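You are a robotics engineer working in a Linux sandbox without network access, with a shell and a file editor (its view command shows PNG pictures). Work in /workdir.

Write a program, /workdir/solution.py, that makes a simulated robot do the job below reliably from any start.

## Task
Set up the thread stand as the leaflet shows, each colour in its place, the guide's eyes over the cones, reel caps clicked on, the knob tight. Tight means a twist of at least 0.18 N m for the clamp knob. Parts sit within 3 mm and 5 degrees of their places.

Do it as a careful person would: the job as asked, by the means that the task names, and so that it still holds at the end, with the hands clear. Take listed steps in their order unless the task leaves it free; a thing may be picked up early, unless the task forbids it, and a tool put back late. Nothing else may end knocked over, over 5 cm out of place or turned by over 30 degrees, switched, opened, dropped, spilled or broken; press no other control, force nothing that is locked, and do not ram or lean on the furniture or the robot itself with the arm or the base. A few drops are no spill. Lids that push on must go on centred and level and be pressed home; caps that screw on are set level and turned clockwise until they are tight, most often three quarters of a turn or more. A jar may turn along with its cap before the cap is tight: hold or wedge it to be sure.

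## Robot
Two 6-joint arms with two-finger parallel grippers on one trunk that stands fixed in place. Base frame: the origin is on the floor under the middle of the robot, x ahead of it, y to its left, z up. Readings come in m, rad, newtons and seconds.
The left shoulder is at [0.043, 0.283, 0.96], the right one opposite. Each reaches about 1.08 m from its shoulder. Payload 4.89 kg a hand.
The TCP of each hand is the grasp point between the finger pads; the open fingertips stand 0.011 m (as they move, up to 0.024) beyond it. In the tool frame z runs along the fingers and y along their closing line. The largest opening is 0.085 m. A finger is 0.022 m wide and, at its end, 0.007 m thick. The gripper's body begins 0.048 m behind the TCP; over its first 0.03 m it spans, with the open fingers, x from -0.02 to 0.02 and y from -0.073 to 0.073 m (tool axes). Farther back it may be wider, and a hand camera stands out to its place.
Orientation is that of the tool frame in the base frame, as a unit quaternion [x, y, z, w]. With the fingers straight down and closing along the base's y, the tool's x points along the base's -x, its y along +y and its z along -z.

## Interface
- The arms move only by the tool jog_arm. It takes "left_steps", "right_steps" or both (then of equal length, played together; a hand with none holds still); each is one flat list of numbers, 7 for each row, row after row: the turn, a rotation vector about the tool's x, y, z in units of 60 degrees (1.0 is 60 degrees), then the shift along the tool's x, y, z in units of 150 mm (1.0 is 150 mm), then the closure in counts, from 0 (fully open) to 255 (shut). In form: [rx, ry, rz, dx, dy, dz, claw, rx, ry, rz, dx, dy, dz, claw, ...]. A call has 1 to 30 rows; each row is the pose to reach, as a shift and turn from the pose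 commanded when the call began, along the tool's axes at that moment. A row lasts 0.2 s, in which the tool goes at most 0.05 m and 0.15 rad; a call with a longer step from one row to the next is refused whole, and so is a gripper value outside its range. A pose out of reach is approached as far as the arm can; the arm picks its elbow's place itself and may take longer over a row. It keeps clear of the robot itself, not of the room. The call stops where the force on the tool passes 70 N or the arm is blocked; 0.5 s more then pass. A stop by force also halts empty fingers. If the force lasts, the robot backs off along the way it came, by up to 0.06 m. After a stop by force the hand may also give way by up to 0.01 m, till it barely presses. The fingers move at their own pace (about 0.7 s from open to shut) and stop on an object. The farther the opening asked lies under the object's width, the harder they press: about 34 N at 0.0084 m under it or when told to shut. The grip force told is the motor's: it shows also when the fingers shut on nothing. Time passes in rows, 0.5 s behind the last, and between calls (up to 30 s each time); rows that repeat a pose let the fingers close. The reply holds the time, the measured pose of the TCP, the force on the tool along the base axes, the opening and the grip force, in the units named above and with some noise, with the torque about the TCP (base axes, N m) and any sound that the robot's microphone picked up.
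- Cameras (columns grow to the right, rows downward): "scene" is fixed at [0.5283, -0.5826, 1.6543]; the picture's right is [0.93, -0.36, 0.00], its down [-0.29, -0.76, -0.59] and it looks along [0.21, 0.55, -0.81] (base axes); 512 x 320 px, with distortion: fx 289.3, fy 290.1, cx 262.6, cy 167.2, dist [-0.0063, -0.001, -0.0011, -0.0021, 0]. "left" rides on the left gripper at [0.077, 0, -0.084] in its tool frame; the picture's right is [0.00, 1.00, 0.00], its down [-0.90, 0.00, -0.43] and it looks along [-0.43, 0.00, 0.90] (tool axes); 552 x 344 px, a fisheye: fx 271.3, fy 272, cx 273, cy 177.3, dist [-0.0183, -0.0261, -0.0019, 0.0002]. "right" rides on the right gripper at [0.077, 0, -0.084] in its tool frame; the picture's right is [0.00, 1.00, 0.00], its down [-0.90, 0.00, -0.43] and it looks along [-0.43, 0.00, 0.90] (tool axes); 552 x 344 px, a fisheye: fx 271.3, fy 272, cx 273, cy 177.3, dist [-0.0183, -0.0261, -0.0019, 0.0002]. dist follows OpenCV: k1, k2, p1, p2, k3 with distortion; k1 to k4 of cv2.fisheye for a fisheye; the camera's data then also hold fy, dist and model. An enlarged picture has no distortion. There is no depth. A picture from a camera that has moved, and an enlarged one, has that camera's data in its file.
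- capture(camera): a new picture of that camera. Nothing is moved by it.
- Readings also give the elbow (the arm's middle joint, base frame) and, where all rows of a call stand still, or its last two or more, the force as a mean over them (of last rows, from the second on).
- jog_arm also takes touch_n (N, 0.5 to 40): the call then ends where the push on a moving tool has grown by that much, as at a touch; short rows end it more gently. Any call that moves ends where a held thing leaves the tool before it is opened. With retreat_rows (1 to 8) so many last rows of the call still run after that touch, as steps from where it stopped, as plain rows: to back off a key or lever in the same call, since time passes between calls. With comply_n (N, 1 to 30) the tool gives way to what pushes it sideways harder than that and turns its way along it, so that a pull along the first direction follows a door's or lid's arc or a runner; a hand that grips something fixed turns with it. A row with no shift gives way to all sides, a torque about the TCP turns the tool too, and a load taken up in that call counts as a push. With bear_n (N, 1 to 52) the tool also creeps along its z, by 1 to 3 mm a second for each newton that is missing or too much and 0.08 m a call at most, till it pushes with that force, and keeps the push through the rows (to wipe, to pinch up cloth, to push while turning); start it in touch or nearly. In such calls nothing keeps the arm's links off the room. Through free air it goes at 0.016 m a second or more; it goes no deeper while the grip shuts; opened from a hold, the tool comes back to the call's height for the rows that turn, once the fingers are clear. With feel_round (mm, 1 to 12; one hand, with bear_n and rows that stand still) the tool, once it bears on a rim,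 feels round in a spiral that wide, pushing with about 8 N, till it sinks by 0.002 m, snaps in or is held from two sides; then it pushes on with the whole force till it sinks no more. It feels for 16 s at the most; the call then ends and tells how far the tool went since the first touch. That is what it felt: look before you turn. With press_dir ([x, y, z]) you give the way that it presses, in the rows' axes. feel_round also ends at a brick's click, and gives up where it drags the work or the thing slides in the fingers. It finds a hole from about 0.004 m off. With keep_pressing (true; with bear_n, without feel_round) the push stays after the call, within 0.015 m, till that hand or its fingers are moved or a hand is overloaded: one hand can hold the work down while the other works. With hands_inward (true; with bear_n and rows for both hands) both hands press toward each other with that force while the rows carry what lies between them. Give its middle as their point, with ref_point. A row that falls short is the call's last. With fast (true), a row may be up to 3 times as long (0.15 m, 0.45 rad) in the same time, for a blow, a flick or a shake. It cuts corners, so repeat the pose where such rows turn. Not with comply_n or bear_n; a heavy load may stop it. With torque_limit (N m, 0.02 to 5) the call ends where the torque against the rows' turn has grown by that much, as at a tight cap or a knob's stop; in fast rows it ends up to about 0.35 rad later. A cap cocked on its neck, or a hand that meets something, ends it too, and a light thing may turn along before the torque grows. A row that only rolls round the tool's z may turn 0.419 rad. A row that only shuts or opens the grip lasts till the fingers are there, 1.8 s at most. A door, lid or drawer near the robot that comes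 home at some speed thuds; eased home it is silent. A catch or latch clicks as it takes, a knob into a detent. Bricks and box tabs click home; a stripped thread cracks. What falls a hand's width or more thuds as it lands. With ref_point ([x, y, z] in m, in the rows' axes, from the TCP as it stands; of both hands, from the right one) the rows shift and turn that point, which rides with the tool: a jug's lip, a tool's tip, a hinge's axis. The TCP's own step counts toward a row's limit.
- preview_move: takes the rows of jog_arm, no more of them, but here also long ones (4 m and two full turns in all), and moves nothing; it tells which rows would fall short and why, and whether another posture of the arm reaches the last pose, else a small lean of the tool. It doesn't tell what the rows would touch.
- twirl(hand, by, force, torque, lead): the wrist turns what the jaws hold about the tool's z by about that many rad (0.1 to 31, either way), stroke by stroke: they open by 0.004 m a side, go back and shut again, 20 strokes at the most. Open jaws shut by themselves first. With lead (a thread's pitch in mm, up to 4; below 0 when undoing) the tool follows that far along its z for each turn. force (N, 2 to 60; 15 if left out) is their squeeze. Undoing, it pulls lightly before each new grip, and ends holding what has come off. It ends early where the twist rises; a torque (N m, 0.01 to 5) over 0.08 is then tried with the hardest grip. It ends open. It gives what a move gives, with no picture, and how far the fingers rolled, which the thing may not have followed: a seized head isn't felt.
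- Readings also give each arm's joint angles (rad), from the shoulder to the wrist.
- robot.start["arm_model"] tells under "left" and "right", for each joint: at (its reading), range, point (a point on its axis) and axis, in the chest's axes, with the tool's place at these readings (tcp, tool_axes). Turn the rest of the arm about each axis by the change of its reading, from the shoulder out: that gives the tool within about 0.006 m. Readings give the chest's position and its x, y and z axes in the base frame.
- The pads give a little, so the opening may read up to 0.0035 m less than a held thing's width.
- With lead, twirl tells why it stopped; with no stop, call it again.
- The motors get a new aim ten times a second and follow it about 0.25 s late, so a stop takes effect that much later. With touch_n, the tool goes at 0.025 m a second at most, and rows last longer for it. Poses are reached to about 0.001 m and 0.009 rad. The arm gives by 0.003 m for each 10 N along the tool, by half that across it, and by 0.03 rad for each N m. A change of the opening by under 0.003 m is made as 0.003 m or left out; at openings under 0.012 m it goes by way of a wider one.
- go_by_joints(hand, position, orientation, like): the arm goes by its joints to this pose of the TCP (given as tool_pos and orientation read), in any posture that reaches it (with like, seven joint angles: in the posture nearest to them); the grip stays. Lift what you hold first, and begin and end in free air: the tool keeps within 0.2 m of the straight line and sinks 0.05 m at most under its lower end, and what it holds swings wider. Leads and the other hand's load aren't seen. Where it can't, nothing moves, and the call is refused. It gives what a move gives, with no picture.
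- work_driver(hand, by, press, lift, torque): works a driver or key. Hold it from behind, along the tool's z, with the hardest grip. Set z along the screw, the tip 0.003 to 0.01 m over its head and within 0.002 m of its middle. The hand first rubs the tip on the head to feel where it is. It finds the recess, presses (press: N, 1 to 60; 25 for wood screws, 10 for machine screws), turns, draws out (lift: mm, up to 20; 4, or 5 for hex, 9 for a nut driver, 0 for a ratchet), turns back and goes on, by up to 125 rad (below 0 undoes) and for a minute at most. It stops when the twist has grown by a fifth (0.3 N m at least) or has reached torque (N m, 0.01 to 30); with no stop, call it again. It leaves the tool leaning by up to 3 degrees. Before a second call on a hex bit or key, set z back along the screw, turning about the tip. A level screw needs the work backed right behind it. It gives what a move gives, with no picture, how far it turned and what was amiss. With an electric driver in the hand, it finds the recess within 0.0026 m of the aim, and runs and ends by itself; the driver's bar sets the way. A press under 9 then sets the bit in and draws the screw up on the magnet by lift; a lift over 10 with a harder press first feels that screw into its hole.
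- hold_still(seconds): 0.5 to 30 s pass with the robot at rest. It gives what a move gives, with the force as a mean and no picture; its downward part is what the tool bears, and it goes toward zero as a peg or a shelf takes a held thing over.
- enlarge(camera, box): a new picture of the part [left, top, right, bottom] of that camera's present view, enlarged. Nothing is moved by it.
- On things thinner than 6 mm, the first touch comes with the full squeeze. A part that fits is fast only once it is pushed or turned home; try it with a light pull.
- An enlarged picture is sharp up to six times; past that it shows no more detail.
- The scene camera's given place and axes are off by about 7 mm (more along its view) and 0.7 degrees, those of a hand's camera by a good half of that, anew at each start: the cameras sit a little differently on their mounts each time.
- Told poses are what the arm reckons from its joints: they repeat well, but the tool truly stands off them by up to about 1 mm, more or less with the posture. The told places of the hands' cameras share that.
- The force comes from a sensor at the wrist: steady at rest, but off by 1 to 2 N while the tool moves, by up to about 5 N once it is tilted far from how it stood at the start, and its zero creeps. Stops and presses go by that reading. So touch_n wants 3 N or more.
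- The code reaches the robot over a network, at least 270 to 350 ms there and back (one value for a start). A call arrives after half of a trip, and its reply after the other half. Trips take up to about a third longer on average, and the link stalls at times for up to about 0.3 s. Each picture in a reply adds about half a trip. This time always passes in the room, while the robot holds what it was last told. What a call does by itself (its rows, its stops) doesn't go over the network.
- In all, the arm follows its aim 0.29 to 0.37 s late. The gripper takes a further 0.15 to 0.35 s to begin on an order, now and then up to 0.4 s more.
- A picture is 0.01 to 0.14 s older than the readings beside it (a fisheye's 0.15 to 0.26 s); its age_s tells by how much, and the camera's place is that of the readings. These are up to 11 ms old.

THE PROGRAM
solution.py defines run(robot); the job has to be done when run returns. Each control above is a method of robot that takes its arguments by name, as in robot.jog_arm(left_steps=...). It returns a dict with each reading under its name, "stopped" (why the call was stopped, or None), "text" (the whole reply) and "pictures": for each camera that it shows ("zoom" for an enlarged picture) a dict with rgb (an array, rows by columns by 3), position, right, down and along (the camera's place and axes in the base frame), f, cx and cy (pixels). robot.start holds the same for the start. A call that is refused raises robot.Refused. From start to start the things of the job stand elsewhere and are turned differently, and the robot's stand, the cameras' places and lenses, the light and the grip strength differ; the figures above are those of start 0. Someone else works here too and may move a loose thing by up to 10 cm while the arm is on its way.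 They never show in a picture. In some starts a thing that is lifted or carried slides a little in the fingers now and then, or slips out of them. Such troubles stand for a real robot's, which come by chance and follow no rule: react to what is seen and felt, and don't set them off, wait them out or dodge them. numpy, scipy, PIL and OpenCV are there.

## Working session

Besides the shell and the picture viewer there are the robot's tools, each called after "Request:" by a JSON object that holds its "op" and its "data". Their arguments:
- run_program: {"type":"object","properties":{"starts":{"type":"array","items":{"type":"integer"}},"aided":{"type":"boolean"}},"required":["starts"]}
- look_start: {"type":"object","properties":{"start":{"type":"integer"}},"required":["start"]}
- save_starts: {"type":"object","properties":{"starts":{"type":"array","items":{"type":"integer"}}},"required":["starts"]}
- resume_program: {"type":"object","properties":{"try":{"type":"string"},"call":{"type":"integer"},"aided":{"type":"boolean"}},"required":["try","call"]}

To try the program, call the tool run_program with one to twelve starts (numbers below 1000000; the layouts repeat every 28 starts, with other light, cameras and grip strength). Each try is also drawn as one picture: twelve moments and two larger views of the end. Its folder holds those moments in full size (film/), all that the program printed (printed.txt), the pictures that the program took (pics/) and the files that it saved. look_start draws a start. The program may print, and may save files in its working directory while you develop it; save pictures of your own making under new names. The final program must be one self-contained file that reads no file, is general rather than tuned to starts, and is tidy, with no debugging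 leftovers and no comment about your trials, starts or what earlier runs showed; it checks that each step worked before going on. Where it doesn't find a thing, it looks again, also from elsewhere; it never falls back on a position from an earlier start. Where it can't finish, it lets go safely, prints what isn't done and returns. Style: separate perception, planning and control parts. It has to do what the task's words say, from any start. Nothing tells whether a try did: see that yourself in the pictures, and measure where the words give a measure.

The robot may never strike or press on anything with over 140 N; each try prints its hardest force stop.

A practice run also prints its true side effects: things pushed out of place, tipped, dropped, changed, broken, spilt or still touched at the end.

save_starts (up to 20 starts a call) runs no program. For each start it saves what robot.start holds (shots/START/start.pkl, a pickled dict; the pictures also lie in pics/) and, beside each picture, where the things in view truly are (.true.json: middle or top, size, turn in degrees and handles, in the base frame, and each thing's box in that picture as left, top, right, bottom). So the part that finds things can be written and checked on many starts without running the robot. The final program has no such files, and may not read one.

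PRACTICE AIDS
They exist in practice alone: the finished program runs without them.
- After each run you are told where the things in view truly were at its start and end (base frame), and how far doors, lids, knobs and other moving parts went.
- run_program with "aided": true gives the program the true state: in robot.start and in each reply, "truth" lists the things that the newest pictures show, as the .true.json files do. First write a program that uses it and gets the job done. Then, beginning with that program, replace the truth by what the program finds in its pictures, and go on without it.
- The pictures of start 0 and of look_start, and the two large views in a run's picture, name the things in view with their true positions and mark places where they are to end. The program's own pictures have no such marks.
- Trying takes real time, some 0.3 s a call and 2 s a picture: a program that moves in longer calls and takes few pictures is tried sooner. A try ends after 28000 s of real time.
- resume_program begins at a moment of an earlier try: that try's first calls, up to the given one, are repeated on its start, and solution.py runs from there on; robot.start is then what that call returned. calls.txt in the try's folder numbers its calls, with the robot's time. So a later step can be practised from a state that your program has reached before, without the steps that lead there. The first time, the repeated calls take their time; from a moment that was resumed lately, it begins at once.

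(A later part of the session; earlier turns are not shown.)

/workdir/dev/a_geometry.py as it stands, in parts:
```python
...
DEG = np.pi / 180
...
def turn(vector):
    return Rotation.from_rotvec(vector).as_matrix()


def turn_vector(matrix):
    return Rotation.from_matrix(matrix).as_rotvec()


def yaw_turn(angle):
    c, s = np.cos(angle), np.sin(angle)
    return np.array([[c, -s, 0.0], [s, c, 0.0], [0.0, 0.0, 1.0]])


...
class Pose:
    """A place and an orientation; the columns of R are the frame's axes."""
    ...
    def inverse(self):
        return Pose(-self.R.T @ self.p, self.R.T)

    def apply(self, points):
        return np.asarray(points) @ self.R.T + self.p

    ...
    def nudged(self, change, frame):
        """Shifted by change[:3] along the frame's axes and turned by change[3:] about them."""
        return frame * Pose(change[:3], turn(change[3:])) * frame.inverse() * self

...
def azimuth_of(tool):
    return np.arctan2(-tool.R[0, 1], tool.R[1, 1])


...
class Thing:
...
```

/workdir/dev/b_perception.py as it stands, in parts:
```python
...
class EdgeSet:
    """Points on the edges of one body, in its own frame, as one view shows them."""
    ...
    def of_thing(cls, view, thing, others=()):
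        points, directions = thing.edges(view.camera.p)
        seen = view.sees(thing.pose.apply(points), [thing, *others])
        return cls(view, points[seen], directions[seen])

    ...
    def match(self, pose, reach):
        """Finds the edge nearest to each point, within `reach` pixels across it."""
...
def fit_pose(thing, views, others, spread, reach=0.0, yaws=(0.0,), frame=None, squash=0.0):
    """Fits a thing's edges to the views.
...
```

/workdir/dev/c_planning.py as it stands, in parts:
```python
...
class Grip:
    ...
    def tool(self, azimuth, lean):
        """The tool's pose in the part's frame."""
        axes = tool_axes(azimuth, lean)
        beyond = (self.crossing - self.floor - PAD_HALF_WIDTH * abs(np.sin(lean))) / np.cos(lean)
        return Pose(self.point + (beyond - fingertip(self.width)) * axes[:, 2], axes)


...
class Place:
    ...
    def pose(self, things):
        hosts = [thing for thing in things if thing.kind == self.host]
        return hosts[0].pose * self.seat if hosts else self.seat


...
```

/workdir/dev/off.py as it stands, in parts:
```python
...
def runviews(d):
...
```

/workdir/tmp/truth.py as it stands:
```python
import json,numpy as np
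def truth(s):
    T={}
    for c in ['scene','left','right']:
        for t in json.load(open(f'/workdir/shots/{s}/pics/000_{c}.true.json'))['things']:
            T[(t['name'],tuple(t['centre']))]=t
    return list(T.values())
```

```bash
cd /workdir; for s in 57 33 39; do echo == $s; grep -E "^wrench|^stroke|^knob|tight|track guide" runs/017_start$s/log.txt | tail -42 | cut -c1-120 | awk '{printf "%s | ", $0} END {print ""}'; done; ls runs/017_start57
```

```text
== 57
stroke 150 False | stroke 150 False | stroke 150 False | stroke 150 False | stroke 150 False | stroke 150 False | stroke 150 False | stroke 150 False | stroke 150 False | stroke 150 False | stroke 150 False | stroke 82 True | wrench left 20.0 met -0.011 az 50.0 | wrench left 18.0 met 0.040 az 48.3 | wrench left 17.2 met 0.140 az 47.3 | wrench left 16.4 met 0.169 az 46.7 | wrench left 15.6 met 0.172 az 46.1 | wrench left 14.8 met 0.181 az 45.3 | wrench left 14.0 met 0.202 az 44.7 | wrench left 13.2 met 0.223 az 43.7 | wrench left 12.4 met 0.212 az 43.1 | wrench left 11.6 met 0.232 az 42.2 | wrench left 10.8 met 0.241 az 41.5 | wrench left 10.0 met 0.242 az 40.6 | wrench left 9.2 met 0.223 az 40.1 | wrench left 8.4 met 0.262 az 39.0 | wrench left 7.6 met 0.252 az 38.4 | wrench left 6.8 met 0.274 az 37.7 | wrench left 6.0 met 0.273 az 36.7 | wrench left 5.2 met 0.262 az 36.2 | wrench left 4.4 met 0.283 az 34.9 | tight after 6.06 turns | track guide sup 0.90 n 88 shift [-2.1 -2.3  1.2] turn [-0.1 -0.3 -4.3] | knob sup 0.83 n 69 shift [ 1.2  0.5 -1.8] turn [-0.   0.5  0. ] | knob height -1.8, guide askew -4.4 | wrench left 4.4 met 0.009 az 50.0 | wrench left 2.4 met 0.006 az 52.2 | wrench left 0.4 met 0.068 az 54.3 | wrench left 0.0 met 0.078 az 54.3 | track guide sup 0.95 n 87 shift [-0.4  0.   0.4] turn [-0.1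  0.1  3.6] | knob sup 0.83 n 70 shift [ 1.5  0.3 -2.2] turn [-0.   0.3  0. ] | knob height -2.2, guide askew -0.8 | 
== 33
track guide sup 0.95 n 110 shift [-0.1 -0.5 -0. ] turn [-0.2 -0.4 -0. ] | knob r20 tries 0 h 7.2>7.2 | sup 0.83 [ 0.3 -0.8  6.2] tilt 0.1 yaw 0.0 | track guide sup 0.95 n 98 shift [ 0.1 -0.1  0. ] turn [0.1 0.  0. ] | knob sup 0.81 n 73 shift [0.9 0.7 5.7] turn [ 0.3 -0.3  0. ] | stroke 110 False | stroke 110 False | stroke 110 False | stroke 110 False | stroke 110 False | stroke 110 False | stroke 110 False | stroke 110 False | stroke 110 False | stroke 110 False | stroke 110 False | stroke 110 False | stroke 110 False | stroke 110 False | stroke 110 False | stroke 110 False | stroke 110 False | stroke 110 False | stroke 110 False | stroke 96 True | wrench left 20.0 met 0.056 az 30.5 | wrench left 19.2 met 0.064 az 30.0 | wrench left 18.4 met 0.031 az 28.9 | wrench left 16.4 met 0.012 az 26.9 | wrench left 14.4 met 0.020 az 24.9 | wrench left 12.4 met 0.260 az 23.4 | wrench left 11.6 met 0.283 az 22.8 | tight after 6.07 turns | track guide sup 0.96 n 94 shift [-0.4  0.6  1.1] turn [-0.1 -0.1 -3.8] | knob sup 0.82 n 73 shift [-0.1 -0.2  0.7] turn [-0.   0.1  0. ] | knob height 0.7, guide askew -4.0 | wrench left 4.0 met 0.010 az 30.3 | wrench left 2.0 met -0.034 az 32.4 | wrench left 0.0 met 0.001 az 34.5 | track guide sup 0.76 n 97 shift [0.9 1.7 1.3] turn [ 0.7 -0.5  4.4] | knob sup 0.79 n 73 shift [-0.5 -1.3  2.4] turn [ 0. -0.  0.] | knob height 2.4, guide askew 0.5 | 
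== 39
stroke 150 False | stroke 150 False | stroke 150 False | stroke 150 False | stroke 150 False | stroke 150 False | stroke 150 False | stroke 150 False | stroke 150 False | stroke 150 False | stroke 150 False | stroke 150 False | stroke 81 True | wrench left 20.0 met -0.010 az 50.4 | wrench left 18.0 met 0.091 az 48.5 | wrench left 17.2 met 0.151 az 47.7 | wrench left 16.4 met 0.160 az 47.0 | wrench left 15.6 met 0.170 az 46.2 | wrench left 14.8 met 0.180 az 45.4 | wrench left 14.0 met 0.181 az 44.7 | wrench left 13.2 met 0.181 az 44.0 | wrench left 12.4 met 0.201 az 43.2 | wrench left 11.6 met 0.221 az 42.5 | wrench left 10.8 met 0.230 az 41.6 | wrench left 10.0 met 0.251 az 40.6 | wrench left 9.2 met 0.261 az 40.0 | wrench left 8.4 met 0.261 az 39.1 | wrench left 7.6 met 0.250 az 38.4 | wrench left 6.8 met 0.270 az 37.5 | wrench left 6.0 met 0.270 az 36.9 | wrench left 5.2 met 0.290 az 35.8 | tight after 6.05 turns | track guide sup 1.00 n 87 shift [0.5 0.1 0.1] turn [ 0.1  0.1 -3.8] | knob sup 0.89 n 66 shift [-0.2 -0.5  1.5] turn [-0.2  0.5  0. ] | knob height 1.5, guide askew -4.1 | wrench left 4.1 met -0.000 az 50.0 | wrench left 2.1 met 0.010 az 52.1 | wrench left 0.1 met 0.010 az 54.1 | wrench left 0.0 met 0.000 az 54.1 | track guide sup 1.00 n 84 shift [ 0.2 -0.1  0. ] turn [0.1 0.1 4.3] | knob sup 0.85 n 66 shift [-0.3 -0.5  2. ] turn [-0.1  0.4  0. ] | knob height 2.0, guide askew 0.1 | 
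calls.txt
film
film.png
log.txt
pics
printed.txt
solution.py
views.pkl
```

View /workdir/runs/017_start33/film.png

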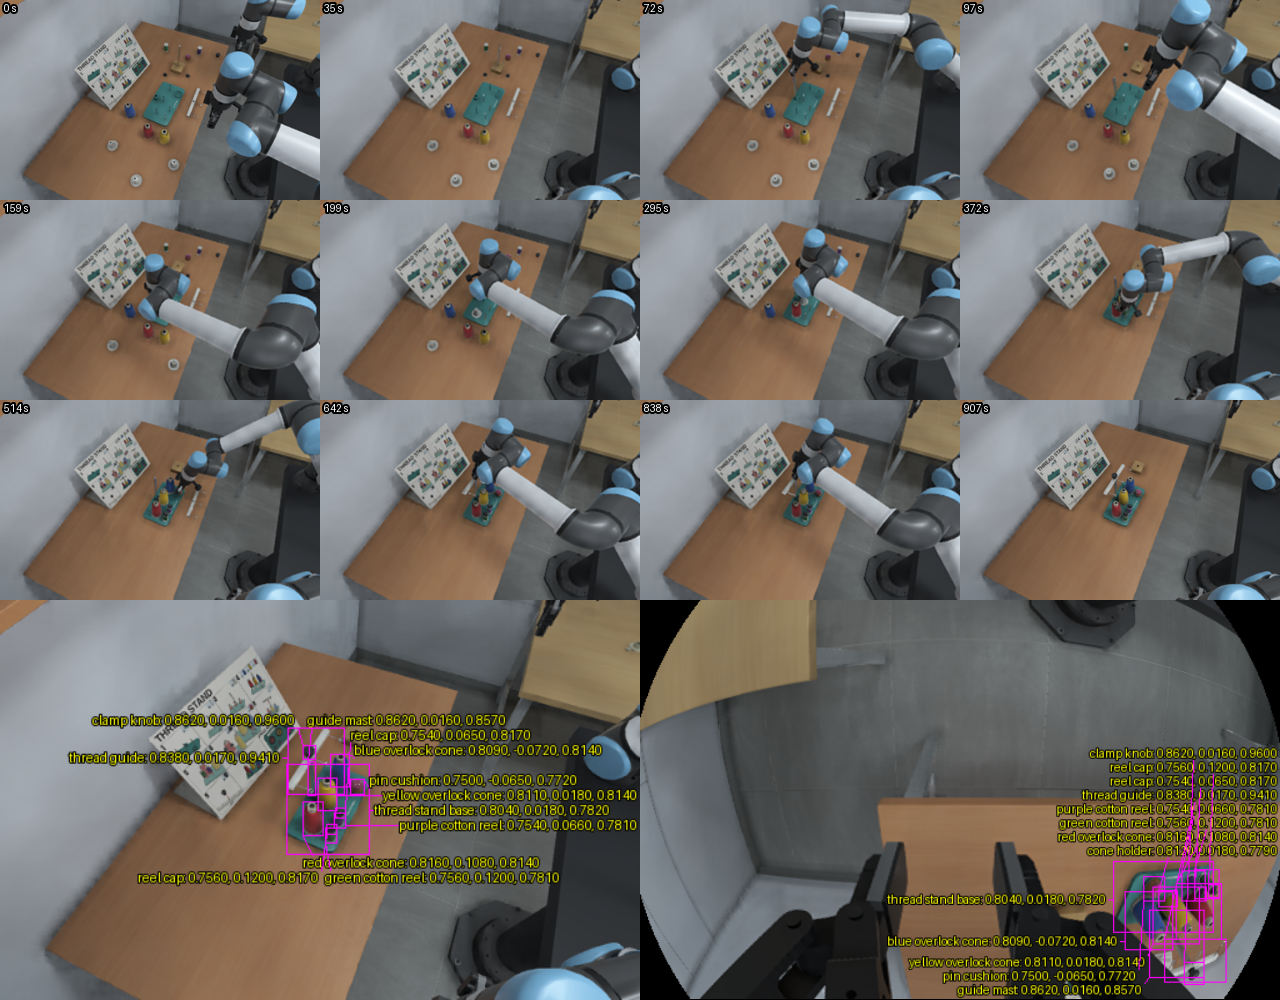

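```bash
cd /workdir; awk '/^== holder/{c++} c==1' runs/017_start57/log.txt | cut -c1-230 | head -60
```

```text
== holder right cost 0.9 Grip(width=0.022, floor=0.0365, crossing=0.047, azimuths=None, offset=0.0, cost=0.0) 0 base
  jog right 15 {}  t 78.7 p [0.6159 0.2437 0.8995] off [-1.0949 -1.5275 -0.8531] F [0.1 0.4 0.8] M [-0.04  0.05  0.01] open 0.0379 []
  view 9 t 78.7
refit holder sup 0.98 n 80 shift [ 0.3  0.1 -0.7] turn [0. 0. 0.]
  jog right 5 {}  t 81.3 p [0.6174 0.2458 0.8341] off [0.1141 0.4427 0.157 ] F [-0.1  0.2  0.8] M [0.   0.03 0.  ] open 0.0379 []
  view 10 t 81.3
refit holder sup 0.97 n 80 shift [ 0.4  0.4 -0.5] turn [0. 0. 0.]
  jog right 2 {}  t 83.3 p [0.6182 0.2458 0.8216] off [0.4958 0.0632 0.1082] F [-0.6  0.9  0.6] M [-0.11 -0.06 -0.02] open 0.0379 []
  jog right 4 {'touch_n': 4.5}  t 85.0 p [0.6182 0.2459 0.8025] off [0.4958 0.1632 0.2009] F [-0.2  0.2  1.1] M [-0.02  0.02  0.  ] open 0.0379 []
  jog right 1 {}  t 86.9 p [0.6183 0.2459 0.8028] off [0.5958 0.1632 0.5009] F [-0.1  0.   1.4] M [0.02 0.02 0.  ] open 0.0221 []
  jog right 4 {}  t 88.6 p [0.6184 0.2458 0.8226] off [0.6958 0.0632 0.3009] F [-0.6  0.5  0.1] M [-0.02 -0.07 -0.02] open 0.0221 []
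  jog right 27 {}  t 95.7 p [ 0.884  -0.0154  0.9029] off [0.5195 0.8796 0.6858] F [-0.3  0.6 -0.4] M [-0.03 -0.05 -0.02] open 0.0221 []
  view 11 t 95.7
held holder sup 0.90 n 59 shift [-3.2  0.   3. ] turn [-0.2 -0.9 -0. ] in tool [ 2.3 -0.2 -3.7]
track base sup 0.91 n 93 shift [ 0.2 -0.3  0.3] turn [0.  0.  0.1]
  jog right 2 {}  t 97.9 p [ 0.8886 -0.0164  0.888 ] off [ 0.0729  0.385  -0.0567] F [0.  0.1 0. ] M [0.02 0.   0.  ] open 0.0221 []
  jog right 28 {'touch_n': 5.0} stopped in row 6 (right hand): the force on the tool changed by as much as was asked; the commanded pose now l t 99.9 p [ 0.8885 -0.0164  0.8852] off [-0.0271  0.385  78.1433] F [-0.2  0.1  0. ] M [
enter 0 [0. 0. 0.] height 71.1
  jog right 2 {}  t 101.3 p [ 0.8888 -0.0164  0.8893] off [0.2623 0.3293 0.1   ] F [ 0.1  0.2 -0.2] M [ 0.02  0.   -0.01] open 0.0221 []
  jog right 2 {}  t 102.6 p [ 0.8888 -0.0167  0.8998] off [ 0.2729  0.085  -0.2567] F [-0.3  0.  -0.4] M [ 0.04 -0.03 -0.01] open 0.0221 []
  view 12 t 102.6
held holder sup 0.90 n 58 shift [-3.1  0.   0.7] turn [0.  3.2 0. ] in tool [ 2.8 -0.1 -1.5]
track base sup 0.88 n 95 shift [ 0.1 -0.2  0.2] turn [0. 0. 0.]
  jog right 2 {}  t 105.2 p [ 0.8885 -0.0166  0.8882] off [0.2873 0.3762 0.463 ] F [-0.2  0.5  0.5] M [-0.02  0.   -0.03] open 0.0221 []
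  jog right 28 {'touch_n': 5.0} stopped in row 5 (right hand): the force on the tool changed by as much as was asked; the commanded pose now l t 107.0 p [ 0.8885 -0.0165  0.8862] off [ 0.2873  0.4762 79.463 ] F [-0.3  0.5  1. ] M 
enter 1 [0. 0. 0.] height 72.5
  jog right 2 {}  t 108.4 p [ 0.8884 -0.0167  0.8904] off [0.1451 0.2209 0.2   ] F [-0.4  0.1 -0.3] M [ 0.04 -0.06 -0.02] open 0.0221 []
  jog right 2 {}  t 109.8 p [ 0.8904 -0.0166  0.8879] off [0.5873 0.3762 0.163 ] F [-0.2  0.4 -0.6] M [ 0.   -0.04 -0.01] open 0.0221 []
  jog right 28 {'touch_n': 5.0} stopped in row 4 (right hand): the force on the tool changed by as much as was asked; the commanded pose now l t 111.5 p [ 0.8894 -0.0168  0.8864] off [-0.4127  0.1762 79.663 ] F [-0.4  0.4  0.8] M 
enter 2 [1.6 0.  0. ] height 72.7
  jog right 2 {}  t 112.9 p [ 0.8894 -0.0168  0.8905] off [-0.4993  0.1208  0.1   ] F [ 0.   0.5 -0.4] M [-0.02  0.   -0.03] open 0.0221 []
  jog right 2 {}  t 114.2 p [ 0.889  -0.0156  0.8874] off [-0.0127 -0.0094 -0.337 ] F [-0.2  0.1  0. ] M [ 0.04 -0.02  0.  ] open 0.0221 []
  jog right 28 {'touch_n': 5.0} stopped in row 4 (right hand): the force on the tool changed by as much as was asked; the commanded pose now l t 116.0 p [ 0.8891 -0.0157  0.8864] off [ 0.0873 -0.1094 79.663 ] F [-0.2  0.3  1.5] M 
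enter 3 [0.8 1.4 0. ] height 72.7
  jog right 2 {}  t 117.4 p [ 0.889  -0.0157  0.8904] off [-0.0108 -0.108   0.    ] F [ 0.1  0.4 -0.3] M [-0.01  0.02 -0.02] open 0.0221 []
  jog right 2 {}  t 118.8 p [ 0.8872 -0.0156  0.8875] off [-0.2127 -0.0094 -0.237 ] F [ 0.1 -0.1 -0.2] M [ 0.07  0.02 -0.02] open 0.0221 []
  jog right 28 {'touch_n': 5.0} stopped in row 5 (right hand): the force on the tool changed by as much as was asked; the commanded pose now l t 120.7 p [ 0.8876 -0.0154  0.8845] off [ 0.1873  0.1906 77.763 ] F [-0.5  0.1  0.1] M 
enter 4 [-0.8  1.4  0. ] height 70.8
  jog right 2 {}  t 122.1 p [ 0.8877 -0.0157  0.889 ] off [ 0.318 -0.108  0.5  ] F [ 0.   0.2 -0.4] M [ 0.03 -0.01 -0.01] open 0.0221 []
  jog right 2 {}  t 123.5 p [ 0.8868 -0.017   0.8879] off [ 0.1873 -0.0238  0.163 ] F [ 0.   0.2 -0.3] M [ 0.02 -0.01  0.  ] open 0.0221 []
  jog right 28 {'touch_n': 5.0} stopped in row 11 (right hand): the force on the tool changed by as much as was asked; the commanded pose now  t 126.6 p [ 0.8865 -0.0166  0.8675] off [-0.1127  0.3762 60.763 ] F [-2.   0.2 -2.8] M 
enter 5 [-1.6  0.   0. ] height 53.8
  jog right 17 {'touch_n': 8.0} stopped in row 4 (right hand): the force on the tool changed by as much as was asked; the commanded pose now l t 128.3 p [ 0.8859 -0.0167  0.8641] off [-0.6   -0.1   56.363] F [-2.6  0.2 -1.8] M [0.
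press 50.4
  jog right 17 {'touch_n': 8.0} stopped in row 3 (right hand): the force on the tool changed by as much as was asked; the commanded pose now l t 129.9 p [ 0.8859 -0.0167  0.8634] off [ 0.     0.    55.663] F [-4.   1.4 -1.5] M [ 0
press 49.7
  jog right 16 {'touch_n': 8.0} stopped in row 4 (right hand): the force on the tool changed by as much as was asked; the commanded pose now l t 131.5 p [ 0.8856 -0.0166  0.8603] off [-0.3    0.1   52.563] F [-2.8  0.4  0.2] M [-0
press 46.6
  jog right 1 {}  t 133.1 p [ 0.887  -0.0176  0.8602] off [ 1.1 -0.9 -0.1] F [-0.4  0.6 -0.1] M [-0.04 -0.05 -0.02] open 0.0307 []
  jog right 3 {}  t 134.7 p [ 0.8865 -0.0178  0.8801] off [-0.5 -0.2 -0.1] F [0.  0.2 0.1] M [ 0.03  0.01 -0.01] open 0.0307 []
  view 13 t 134.7
track base sup 0.94 n 126 shift [0.4 0.1 0.1] turn [0.  0.  0.1]
holder r15 tries 5 h 53.8>46.6 | sup 0.94 [-0.3  0.3 -0.3] tilt 0.4 yaw -0.0
```

```bash
cd /workdir; awk '/^== purple/{c++} c==2' runs/017_start57/log.txt | grep -v "^  jog" | cut -c1-230 | head -30; for s in 57 33 39; do grep -E "^held" runs/017_start$s/log.txt | cut -c1-130; done; cat tmp/crop.py
```

```text
== purple reel left cost 5.5 Grip(width=0.03, floor=0.035, crossing=0.048, azimuths=None, offset=0.0, cost=0.0) 0.02 base
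  view 38 t 407.9
refit purple reel sup 1.00 n 115 shift [ 0.5 -0.8 -0.1] turn [0. 0. 0.]
  view 39 t 410.6
refit purple reel sup 0.97 n 118 shift [-0.3  0.1  0. ] turn [0. 0. 0.]
  view 40 t 424.4
held purple reel sup 0.93 n 89 shift [-1.   0.2  0.1] turn [ 0.1  0.4 -0. ] in tool [ 0.9  0.3 -0.4]
track base sup 0.88 n 53 shift [ 0.4 -0.6 -0.2] turn [0.  0.  0.1]
enter 0 [0. 0. 0.] height 65.0
  view 41 t 431.4
held purple reel sup 0.94 n 92 shift [ 0.  -0.1 -0. ] turn [0.1 0.1 0. ] in tool [-0.  -0.2  0. ]
track base sup 0.93 n 49 shift [-0.2  0.1  0.2] turn [0.  0.  0.1]
enter 1 [0. 0. 0.] height 64.4
enter 2 [1.6 0.  0. ] height 65.4
enter 3 [0.8 1.4 0. ] height 65.3
enter 4 [-0.8  1.4  0. ] height 19.9
  view 42 t 456.3
track base sup 0.77 n 42 shift [ 0.2  0.3 -0.1] turn [0. 0. 0.]
purple reel l20 tries 4 h 19.9>19.9 | sup 0.88 [-0.1 -0.4 -0.3] tilt 0.2 yaw -0.0
== cap right cost 2.7 Grip(width=0.015, floor=0.0037, crossing=0.014, azimuths=None, offset=0.0, cost=0.0) 0 base
  view 43 t 470.4
refit cap sup 0.95 n 51 shift [ 0.5 -0.1  0.2] turn [0. 0. 0.]
  view 44 t 473.5
refit cap sup 0.87 n 47 shift [-0.8  0.   0.7] turn [0. 0. 0.]
  view 45 t 484.9
held cap sup 0.93 n 15 shift [ 4.6  0.5 -2. ] turn [-0.3  2.  -0. ] in tool [-3.6 -0.1  3.4]
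track base sup 0.79 n 49 shift [ 0.2 -0.1 -0.2] turn [ 0.   0.  -0.1]
enter 0 [0. 0. 0.] height 10.4
  view 46 t 496.7
track base sup 1.00 n 36 shift [ 0.5  0.2 -0.5] turn [ 0.   0.  -0.1]
held mast sup 0.91 n 82 shift [ 0.3  0.  -0.2] turn [ 0.  -0.2 -0. ] in tool [-0.3 -0.   0.2]
held holder sup 0.90 n 59 shift [-3.2  0.   3. ] turn [-0.2 -0.9 -0. ] in tool [ 2.3 -0.2 -3.7]
held holder sup 0.90 n 58 shift [-3.1  0.   0.7] turn [0.  3.2 0. ] in tool [ 2.8 -0.1 -1.5]
held holder sup 0.85 n 46 shift [-1.   0.8 -0. ] turn [-0.6  0.4 -0. ] in tool [-0.5  1.2 -0.3]
held holder sup 0.96 n 51 shift [-0.8 -0.1  0.6] turn [-0.   0.4  0. ] in tool [ 0.7 -0.3 -0.6]
held red cone sup 0.93 n 95 shift [ 0.2 -0.9  0.4] turn [-0.2  0.2 -0. ] in tool [-0.7 -0.7 -0.2]
held yellow cone sup 0.96 n 82 shift [ 0.2  0.  -0.2] turn [-0.1 -0.  -0. ] in tool [-0.1  0.   0.2]
held blue cone sup 0.95 n 90 shift [ 0.5 -0.9 -0.3] turn [-0.4 -0.2 -0. ] in tool [-0.6 -0.8  0.3]
held green reel sup 0.96 n 89 shift [-0.8 -0.1 -0.2] turn [ 0.   0.4 -0. ] in tool [ 0.9  0.  -0.1]
held purple reel sup 1.00 n 85 shift [-0.2 -0.1  0.1] turn [ 0.   0.1 -0. ] in tool [ 0.3  0.  -0.1]
held purple reel sup 0.93 n 89 shift [-1.   0.2  0.1] turn [ 0.1  0.4 -0. ] in tool [ 0.9  0.3 -0.4]
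held purple reel sup 0.94 n 92 shift [ 0.  -0.1 -0. ] turn [0.1 0.1 0. ] in tool [-0.  -0.2  0. ]
held cap sup 0.93 n 15 shift [ 4.6  0.5 -2. ] turn [-0.3  2.  -0. ] in tool [-3.6 -0.1  3.4]
held cap sup 0.81 n 19 shift [-0.2 -0.5 -0.1] turn [ 0.1 -0.1 -0. ] in tool [ 0.6 -0.1 -0.2]
held cushion sup 0.78 n 30 shift [-0.8  0.   0. ] turn [-0.1  0.  -0. ] in tool [ 0.7  0.4 -0.1]
held guide sup 0.97 n 63 shift [-1.6 -1.1  0.1] turn [-0.1  0.  -0.2] in tool [ 0.9  1.8 -0.1]
held knob sup 0.81 n 44 shift [-0.1 -0.1  0.3] turn [-0.1  0.1  0. ] in tool [ 0.1  0.  -0.3]
held mast sup 0.84 n 80 shift [-0.2  0.2  0.2] turn [ 0.1  0.1 -0. ] in tool [ 0.2  0.2 -0.2]
held holder sup 0.93 n 49 shift [-0.7 -0.3  0.6] turn [ 0.   0.5 -0. ] in tool [ 0.6 -0.4 -0.6]
held holder sup 0.85 n 49 shift [ 0.7 -1.3  0.4] turn [ 0.1 -0.3  0. ] in tool [-0.2  1.5 -0.4]
held holder sup 0.81 n 53 shift [-0.6 -0.3  0.7] turn [-0.1  0.4  0. ] in tool [ 0.3 -0.5 -0.8]
held red cone sup 1.00 n 88 shift [ 0.8  0.4 -0.1] turn [ 0.3 -0.2  0. ] in tool [-0.7  0.5  0.1]
held yellow cone sup 0.99 n 92 shift [0.5 0.4 0.1] turn [ 0.2 -0.   0. ] in tool [-0.5  0.5  0. ]
held blue cone sup 0.94 n 90 shift [0.8 0.1 0.1] turn [ 0.1 -0.2 -0. ] in tool [-0.7  0.4  0.1]
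held green reel sup 0.99 n 89 shift [-0.4 -0.1  0.1] turn [0.1 0.2 0. ] in tool [ 0.3 -0.4 -0.1]
held purple reel sup 0.99 n 87 shift [-0.1 -0.5  0.2] turn [-0.2  0.2  0. ] in tool [ 0.1 -0.5 -0.3]
held cap sup 0.98 n 16 shift [-0.2 -0.1  0.1] turn [-0. -0.  0.] in tool [ 0.1 -0.2 -0.1]
held cap sup 0.98 n 13 shift [ 0.2 -0.2  0.2] turn [-0.  0.  0.] in tool [-0.2 -0.2 -0.2]
held cushion sup 1.00 n 43 shift [-0.3 -0.2  0.4] turn [-0.  0.  0.] in tool [ 0.2 -0.2 -0.5]
held guide sup 0.91 n 69 shift [-0.  -0.3 -0.6] turn [-0.2  0.1 -0.1] in tool [ 0.6 -0.   0.4]
held knob sup 0.72 n 46 shift [-0.2 -0.5 -0. ] turn [-0.  -0.1 -0. ] in tool [ 0.4 -0.3 -0.1]
held mast sup 0.96 n 84 shift [ 0.2 -0.3  0.1] turn [-0.   0.1  0. ] in tool [-0.3 -0.3 -0. ]
held holder sup 0.97 n 51 shift [-0.7 -0.1  0.6] turn [-0.   0.5 -0. ] in tool [ 0.7  0.3 -0.6]
held holder sup 0.83 n 59 shift [-0.5  0.3  0.5] turn [0.1 0.2 0. ] in tool [-0.6  0.4 -0.3]
held holder sup 0.97 n 51 shift [-0.7 -0.2  0.8] turn [ 0.   0.5 -0. ] in tool [ 0.6 -0.4 -0.8]
held red cone sup 0.99 n 95 shift [0.5 0.3 0.4] turn [ 0.3  0.  -0. ] in tool [-0.4  0.4 -0.3]
held yellow cone sup 1.00 n 80 shift [ 0.2 -0.2 -0. ] turn [ 0.1  0.1 -0. ] in tool [-0.2 -0.1  0.1]
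held blue cone sup 0.99 n 89 shift [ 0.5 -0.  -0.4] turn [ 0.1 -0.2 -0. ] in tool [-0.5  0.1  0.4]
held green reel sup 0.98 n 90 shift [-0.7 -0.4 -0. ] turn [-0.3  0.4  0. ] in tool [ 0.6 -0.4 -0. ]
held purple reel sup 1.00 n 86 shift [-0.5 -0.5  0.1] turn [-0.2  0.4  0. ] in tool [ 0.4 -0.6 -0.2]
held cap sup 0.98 n 15 shift [-0.  -0.4  0.2] turn [-0. -0. -0.] in tool [-0.1 -0.3 -0.2]
held cap sup 0.98 n 15 shift [ 0.2 -0.2  0.3] turn [-0. -0. -0.] in tool [-0.3 -0.2 -0.3]
held cushion sup 0.98 n 45 shift [ 0.3 -0.1  1. ] turn [-0.   0.1  0. ] in tool [-0.3 -0.2 -1. ]
held cushion sup 0.90 n 28 shift [ 0.  -0.1  0.4] turn [-0.  -0.1 -0. ] in tool [-0.  -0.1 -0.4]
held guide sup 0.98 n 51 shift [-0.5  0.   0.1] turn [-0.1  0.   0.1] in tool [ 0.   0.5 -0.1]
held knob sup 0.79 n 39 shift [-0.2 -0.4  0.2] turn [0.1 0.  0. ] in tool [-0.5 -0.1 -0.2]
# usage: crop.py rundir:idx[:kind] ...   crops round the held thing (or kind), with the prior (blue) and the fit (green/red)
import sys,os
exec(open('/workdir/dev/off.py').read())
C={}; ims=[]
for a in sys.argv[1:]:
    d,i,*k=a.split(':'); d=glob.glob('/workdir/runs/'+d.replace('_','_start'))[0]
    if d not in C: C[d]=runviews(d)
    v=C[d][int(i)]
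    if k:
        prior=min((t for t in v.things if t.kind.endswith(k[0])),key=lambda t:np.linalg.norm(t.pose.p-v.tool.p)); fit=locate_loose(prior,[v],v.things)
    else:
        prior=Thing(v.held.kind,v.tool*v.held.pose); fit=locate_held(v.held,v,v.things)
    print(a,prior.kind,'%.2f'%fit.support,(1000*(v.tool.local(fit.pose.p)-v.tool.local(prior.pose.p))).round(1))
    c=v.project(prior.middle); h=int(np.linalg.norm(BOUNDS[prior.kind].half)/v.pixel_size(prior.middle)*1.15); S=600/(2*h)
    M=np.array([[S,0,-S*(c[0]-h)],[0,S,-S*(c[1]-h)]])
    im=cv2.warpAffine((v.rgb[:,:,::-1]**0.8*255).astype(np.uint8),M,(600,600),flags=cv2.INTER_CUBIC)
    for t,col in ((prior,(255,200,0)),(Thing(prior.kind,fit.pose),(0,255,0))):
        e=EdgeSet.of_thing(v,t,[o for o in v.things if o is not prior])
        for u in e.projected(t.pose)[0]:
            cv2.circle(im,tuple(np.round((M@np.r_[u,1])*8).astype(int)),12,col,-1,cv2.LINE_AA,3)
    cv2.putText(im,a,(5,20),0,0.6,(255,255,0),2); ims.append(im)
sheet(ims,min(3,len(ims)))
```

```bash
cd /workdir; cat >> dev/off.py <<'E'
def note(*a): pass
def say(*a): pass
E
python tmp/crop.py 017_57:11 017_57:12 017_57:45
```

```text
017_57:11 holder 0.90 [ 2.3 -0.2 -3.7]
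017_57:12 holder 0.90 [ 2.9 -0.1 -1.8]
017_57:45 cap 0.93 [-3.6 -0.1  3.4]
```

View /workdir/tmp/g.png

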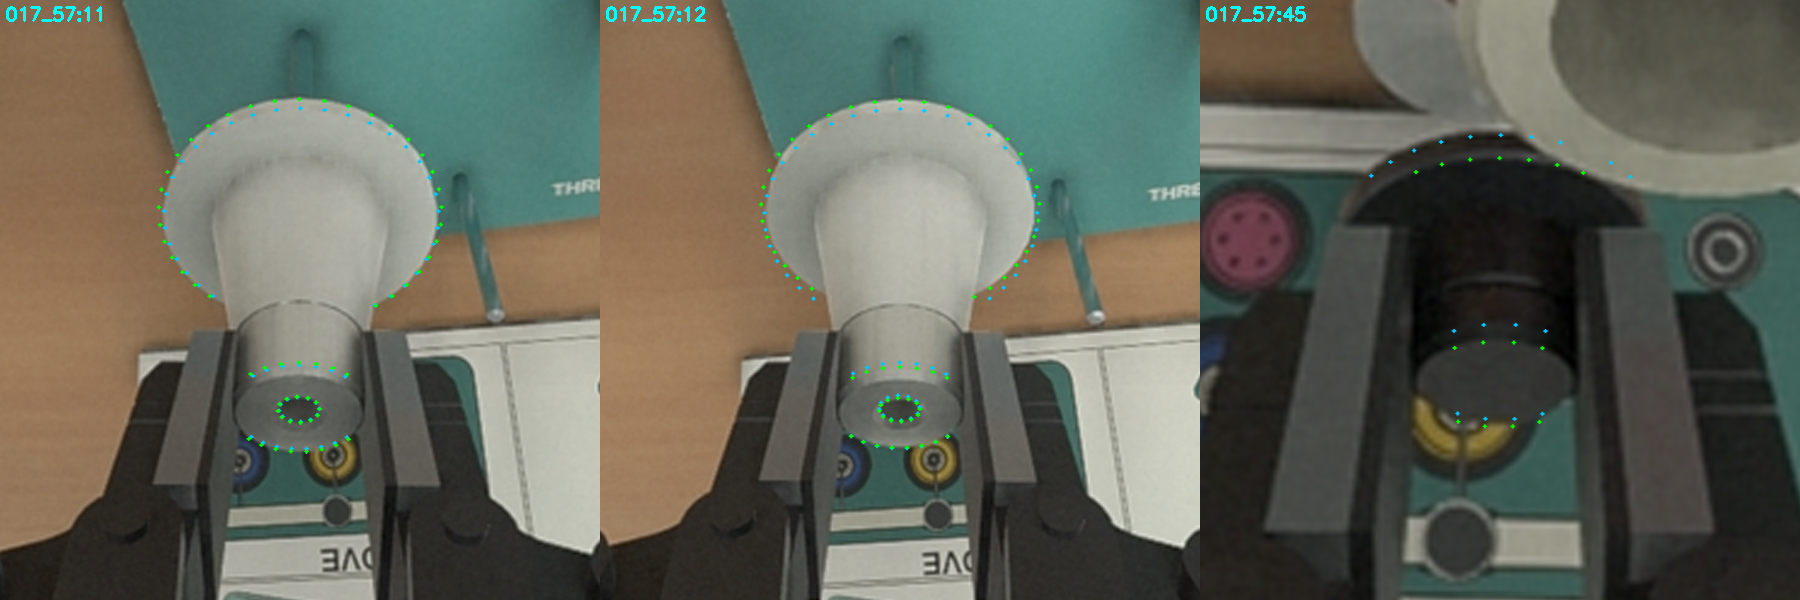

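```bash
cd /workdir; cat > tmp/t22.py <<'E'
exec(open('/workdir/dev/off.py').read())
C={}
for a in sys.argv[1:]:
    d,i=a.split(':'); d=glob.glob('/workdir/runs/'+d.replace('_','_start'))[0]
    if d not in C: C[d]=runviews(d)
    view=C[d][int(i)]; held=view.held; others=view.things
    pads = Pose(view.tool.apply([0, 0, 0.015]), yaw_turn(azimuth_of(view.tool)) @ turn([np.pi / 2, 0, 0]))
    thing = Thing(held.kind, view.tool * held.pose)
    squash = 0.0 if held.kind in ("mast", "guide") else 0.03
    spread = [0.002, 0.003, 0.0005, 0.008, 0.008, 0.05]
    print(a,held.kind)
    for sw in (-12,-8,-4,0,4,8,12):
        t0=time.time()
        f=fit_pose(Thing(held.kind,thing.pose.nudged([0,0,0,0,0,sw*DEG],pads)),[view],others,spread,0.009,frame=pads,squash=squash)
        D=pads.inverse()*f.pose*thing.pose.inverse()*pads
        e=EdgeSet.of_thing(view,Thing(held.kind,f.pose),others); e.match(f.pose,2.5)
        print('  start %3d sup %.2f n %d'%(sw,f.support,f.count),'pad shift',(1e3*D.p).round(1),'swing %.1f'%(turn_vector(D.R)[2]/DEG),'foot',(1e3*pads.R.T@(f.pose.p-thing.pose.p)).round(1),'%.2fs'%(time.time()-t0))
E
python tmp/t22.py 017_57:11 017_57:45; grep -E "^held|  view" runs/015_start37/log.txt | grep -B1 "^held" | grep -v "^--" | paste - - | cut -c1-150
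```

```text
017_57:11 holder
  start -12 sup 0.64 n 59 pad shift [ 6.5 -5.6  0.1] swing -11.9 foot [-3.6 -4.6  0.2] 0.19s
  start  -8 sup 0.89 n 58 pad shift [-3.1  2.4  0. ] swing 0.1 foot [-3.   2.4  0.2] 0.04s
  start  -4 sup 0.90 n 59 pad shift [-3.9  2.9  0. ] swing 0.8 foot [-3.2  2.9  0.2] 0.04s
  start   0 sup 0.90 n 59 pad shift [-4.2  3.1  0. ] swing 1.0 foot [-3.3  3.1  0.2] 0.04s
  start   4 sup 0.88 n 56 pad shift [-4.6  3.4  0. ] swing 1.3 foot [-3.5  3.4  0.2] 0.04s
  start   8 sup 0.70 n 57 pad shift [-4.5 -1.4  0.1] swing 5.6 foot [ 0.3 -1.2  0.2] 0.04s
  start  12 sup 0.67 n 55 pad shift [-7.  -4.1  0.4] swing 11.5 foot [ 2.7 -3.1  0.3] 0.04s
017_57:45 cap
  start -12 sup 0.76 n 17 pad shift [-6.2  5.  -0.1] swing -8.7 foot [-8.7  5.1 -0.1] 0.05s
  start  -8 sup 0.93 n 15 pad shift [ 5.6 -2.3  0. ] swing -4.8 foot [ 4.2 -2.3  0. ] 0.03s
  start  -4 sup 0.93 n 15 pad shift [ 6.  -2.6  0.1] swing -3.5 foot [ 5.  -2.6  0.1] 0.03s
  start   0 sup 0.93 n 15 pad shift [ 5.5 -2.2  0.1] swing -2.1 foot [ 4.9 -2.2  0.1] 0.03s
  start   4 sup 0.87 n 15 pad shift [2.7 0.1 0. ] swing 3.2 foot [3.6 0.2 0. ] 0.03s
  start   8 sup 0.93 n 15 pad shift [-1.1  3.1  0.1] swing 8.8 foot [1.4 3.4 0.1] 0.03s
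  start  12 sup 0.86 n 15 pad shift [-2.2  3.9  0.1] swing 10.4 foot [0.7 4.3 0.1] 0.03s
  view 7 t 60.6	held mast sup 0.97 n 60 shift [0.7 0.  0.1] turn [-0.1 -0.   0.1] in tool [-0.  -0.7 -0.1]
  view 14 t 111.4	held mast sup 0.87 n 78 shift [-0.2 -0.7  0.1] turn [-0.2  0.3  0.2] in tool [-0.7 -0.2 -0.1]
  view 18 t 151.3	held holder sup 1.00 n 51 shift [-1.2  0.3  0.4] turn [0.1 0.4 0. ] in tool [ 1.3  0.1 -0.4]
  view 19 t 158.1	held holder sup 0.98 n 52 shift [ 0.1 -0.1  0.2] turn [-0.1 -0.1  0. ] in tool [-0.1 -0.1 -0.2]
  view 23 t 213.7	held holder sup 0.90 n 57 shift [ 3.2 -2.8  2.9] turn [ 0.4  0.1 -0. ] in tool [ 3.3 -0.5 -3.9]
  view 24 t 220.1	held holder sup 0.88 n 55 shift [ 1.5 -2.8  0.7] turn [-2.5 -1.7 -0.1] in tool [ 2.8  0.8 -1.4]
  view 34 t 322.6	held holder sup 0.78 n 57 shift [ 0.  -0.2 -0. ] turn [-0.1 -0.2  0. ] in tool [-0.1 -0.2  0. ]
  view 37 t 351.8	held red cone sup 0.98 n 93 shift [-0.1  0.1 -0.7] turn [-0.2 -0.1  0. ] in tool [0.3 0.  0.6]
  view 40 t 381.1	held yellow cone sup 0.94 n 84 shift [-0.   0.4  0.1] turn [ 0.3 -0.  -0. ] in tool [-0.   0.4 -0.1]
  view 43 t 408.6	held blue cone sup 0.96 n 94 shift [ 0.7  0.5 -0.4] turn [ 0.2 -0.1  0. ] in tool [-0.2  0.7  0.6]
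  view 47 t 444.2	held green reel sup 0.84 n 99 shift [-0.6  0.3  0.2] turn [-0.1  0.1 -0. ] in tool [ 0.7  0.  -0.2]
  view 51 t 496.1	held purple reel sup 0.77 n 100 shift [-1.2  1.2  1.2] turn [-0.3 -1.9  0. ] in tool [ 0.8  0.7 -1.9]
  view 54 t 532.9	held purple reel sup 0.84 n 98 shift [-0.7 -0.2  0.2] turn [-0.2  0.1 -0. ] in tool [ 0.7 -0.1 -0.3]
  view 55 t 539.7	held purple reel sup 0.87 n 98 shift [-0.5  0.1  0.2] turn [-0.1  0.1 -0. ] in tool [ 0.5  0.1 -0.2]
  view 59 t 588.7	held cap sup 0.97 n 17 shift [-0.2  0.3  0. ] turn [0. 0. 0.] in tool [ 0.3  0.3 -0. ]
  view 63 t 624.3	held cap sup 0.94 n 15 shift [-0.1  0.1  0.1] turn [-0. -0.  0.] in tool [ 0.   0.1 -0.1]
  view 67 t 665.3	held cushion sup 0.98 n 44 shift [-0.6 -0.7  0.7] turn [-0.1  0.3 -0. ] in tool [ 0.9 -0.3 -0.7]
  view 70 t 703.3	held cushion sup 0.96 n 45 shift [3.9 2.8 2. ] turn [ 0.3 -0.3  0. ] in tool [ 4.6 -0.4 -2.4]
  view 71 t 709.7	held cushion sup 0.96 n 46 shift [0.3 0.3 0.6] turn [0.1 0.  0. ] in tool [ 0.3 -0.1 -0.6]
  view 75 t 775.9	held guide sup 1.00 n 54 shift [0.5 0.1 0. ] turn [-0.1  0.  -0.2] in tool [ 0.1  0.5 -0. ]
  view 79 t 811.7	held knob sup 0.81 n 41 shift [-0.   0.   0.1] turn [-0. -0. -0.] in tool [ 0.   0.  -0.1]
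```

```bash
cd /workdir; for r in 017_start39 017_start33; do grep -E "^held|  view" runs/$r/log.txt | grep -B1 "^held" | grep -v "^--" | paste - - | grep -E "holder|cap" | cut -c1-60; done; python tmp/crop.py 017_39:11 015_37:23 015_37:24
```

```text
  view 11 t 97.3	held holder sup 0.97 n 51 shift [-0.7 -0.1 
  view 15 t 140.2	held holder sup 0.83 n 59 shift [-0.5  0.3
  view 19 t 179.5	held holder sup 0.97 n 51 shift [-0.7 -0.2
  view 40 t 366.4	held cap sup 0.98 n 15 shift [-0.  -0.4  0
  view 44 t 400.8	held cap sup 0.98 n 15 shift [ 0.2 -0.2  0
  view 19 t 156.7	held holder sup 0.93 n 49 shift [-0.7 -0.3
  view 23 t 196.9	held holder sup 0.85 n 49 shift [ 0.7 -1.3
  view 27 t 239.3	held holder sup 0.81 n 53 shift [-0.6 -0.3
  view 48 t 441.3	held cap sup 0.98 n 16 shift [-0.2 -0.1  0
  view 52 t 475.3	held cap sup 0.98 n 13 shift [ 0.2 -0.2  0
017_39:11 holder 0.97 [ 0.7  0.3 -0.6]
015_37:23 holder 0.90 [ 3.3 -0.5 -3.9]
015_37:24 holder 0.88 [ 3.   0.8 -1.9]
```

View /workdir/tmp/g.png

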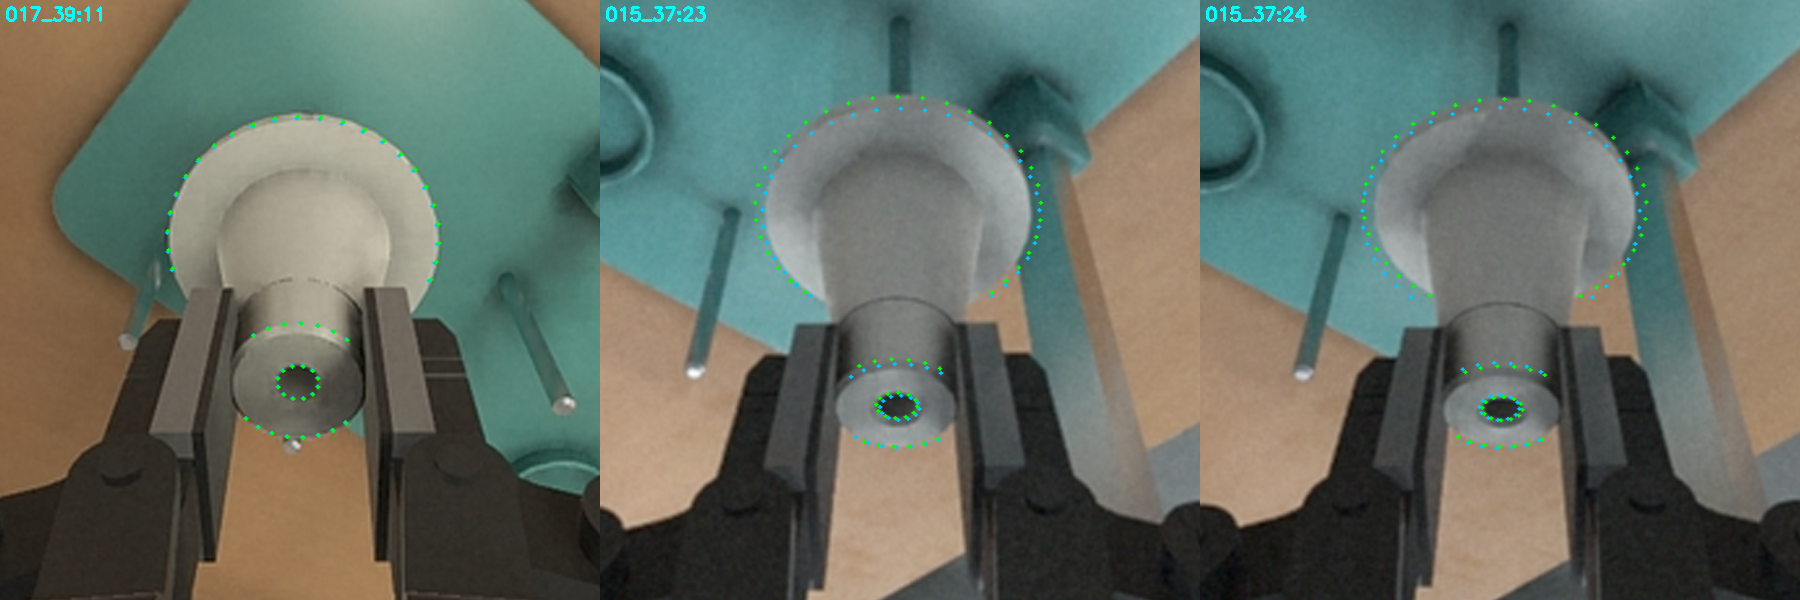

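```bash
cd /workdir; cat > tmp/t23.py <<'E'
exec(open('/workdir/dev/off.py').read())
_ls=least_squares; LAST=[None]
def least_squares(*a):
    LAST[0]=_ls(*a); return LAST[0]
from collections import defaultdict
R=defaultdict(list)
for d in sorted(glob.glob('/workdir/runs/01[57]_start*')):
    V=runviews(d)
    for i,view in enumerate(V):
        if not view.held or view.held.kind in('mast','guide') or (i and V[i-1].held): continue
        held=view.held
        pads = Pose(view.tool.apply([0, 0, 0.015]), yaw_turn(azimuth_of(view.tool)) @ turn([np.pi / 2, 0, 0]))
        thing = Thing(held.kind, view.tool * held.pose)
        f=fit_pose(thing,[view],view.things,[0.0003, 0.0003, 0.0005, 0.006, 0.006, 0.003],frame=pads,squash=0.05)
        R[held.kind.split()[-1]].append('%s:%d sq%.1f s%.2f o%.1f'%(d[-2:],i,100*LAST[0][6],f.support,1e3*view.opening))
for k in R: print(k,' | '.join(R[k]))
E
python tmp/t23.py
```

```text
holder 29:11 sq-0.4 s0.81 o22.0 | 29:15 sq2.2 s0.80 o22.0 | 29:19 sq4.1 s0.82 o20.9 | 32:11 sq-0.4 s0.77 o21.5 | 32:15 sq4.5 s0.88 o20.7 | 32:19 sq-0.5 s0.76 o21.5 | 37:18 sq-0.2 s0.92 o21.6 | 37:23 sq4.1 s0.73 o20.9 | 37:34 sq-0.6 s0.78 o21.1 | 33:19 sq4.4 s0.87 o20.8 | 33:23 sq0.9 s0.80 o21.6 | 33:27 sq4.2 s0.73 o20.8 | 39:11 sq0.1 s0.95 o22.1 | 39:15 sq3.8 s0.83 o20.9 | 39:19 sq0.3 s0.91 o22.1 | 57:11 sq-0.0 s0.72 o22.1 | 57:16 sq1.6 s0.69 o22.1 | 57:20 sq4.2 s0.90 o20.8
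cone 29:22 sq-1.0 s0.99 o23.5 | 29:25 sq-1.1 s1.00 o24.1 | 29:28 sq-1.1 s1.00 o23.5 | 32:22 sq-1.2 s1.00 o23.8 | 32:35 sq-0.7 s0.94 o24.2 | 32:38 sq-0.8 s0.93 o24.2 | 37:37 sq-0.5 s0.98 o23.5 | 37:40 sq-1.7 s0.94 o24.0 | 37:43 sq-0.4 s0.95 o23.5 | 33:30 sq-0.8 s1.00 o23.7 | 33:33 sq-0.9 s0.99 o23.7 | 33:36 sq-1.1 s0.94 o23.7 | 39:22 sq-0.6 s0.99 o24.0 | 39:25 sq-0.9 s1.00 o23.5 | 39:28 sq-0.7 s0.99 o23.5 | 57:23 sq-0.7 s0.93 o23.6 | 57:26 sq-1.3 s0.96 o23.6 | 57:29 sq-0.6 s0.95 o23.6
reel 29:32 sq1.1 s0.93 o29.6 | 29:36 sq0.3 s1.00 o29.6 | 29:39 sq2.5 s0.94 o29.9 | 32:42 sq-0.1 s0.97 o29.3 | 32:46 sq-1.7 s0.96 o28.9 | 37:47 sq0.1 s0.98 o30.0 | 37:51 sq1.7 s1.00 o30.0 | 37:54 sq0.4 s0.97 o29.5 | 33:40 sq-0.1 s0.99 o29.9 | 33:44 sq-0.2 s0.99 o29.6 | 39:32 sq-0.3 s0.99 o30.0 | 39:36 sq1.1 s1.00 o29.3 | 57:33 sq1.1 s0.96 o29.5 | 57:37 sq0.3 s1.00 o29.5 | 57:40 sq1.2 s0.92 o30.0
cap 29:44 sq-0.9 s0.56 o14.8 | 29:48 sq1.0 s0.76 o14.8 | 32:51 sq-1.2 s0.98 o14.8 | 32:55 sq-1.3 s1.00 o14.8 | 37:59 sq-0.7 s0.96 o14.9 | 37:63 sq-0.2 s0.94 o14.9 | 33:48 sq-1.3 s0.98 o14.8 | 33:52 sq-0.4 s0.98 o14.8 | 39:40 sq-0.6 s0.98 o14.9 | 39:44 sq-0.8 s0.97 o14.9 | 57:45 sq-2.7 s0.53 o14.9 | 57:49 sq-1.8 s0.81 o14.9
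cushion 29:52 sq-2.3 s0.90 o40.0 | 32:59 sq0.2 s0.96 o39.8 | 37:67 sq-0.7 s1.00 o39.6 | 37:70 sq-3.7 s0.73 o40.1 | 33:56 sq-0.3 s1.00 o39.5 | 39:48 sq-0.3 s0.96 o39.6 | 39:51 sq0.6 s0.90 o40.1 | 57:53 sq1.0 s0.67 o40.0
knob 29:60 sq0.2 s0.78 o27.5 | 32:75 sq1.3 s0.80 o27.7 | 37:79 sq-0.4 s0.81 o28.1 | 33:64 sq-0.6 s0.71 o27.6 | 39:59 sq0.5 s0.79 o27.6 | 57:61 sq0.0 s0.81 o27.6
```

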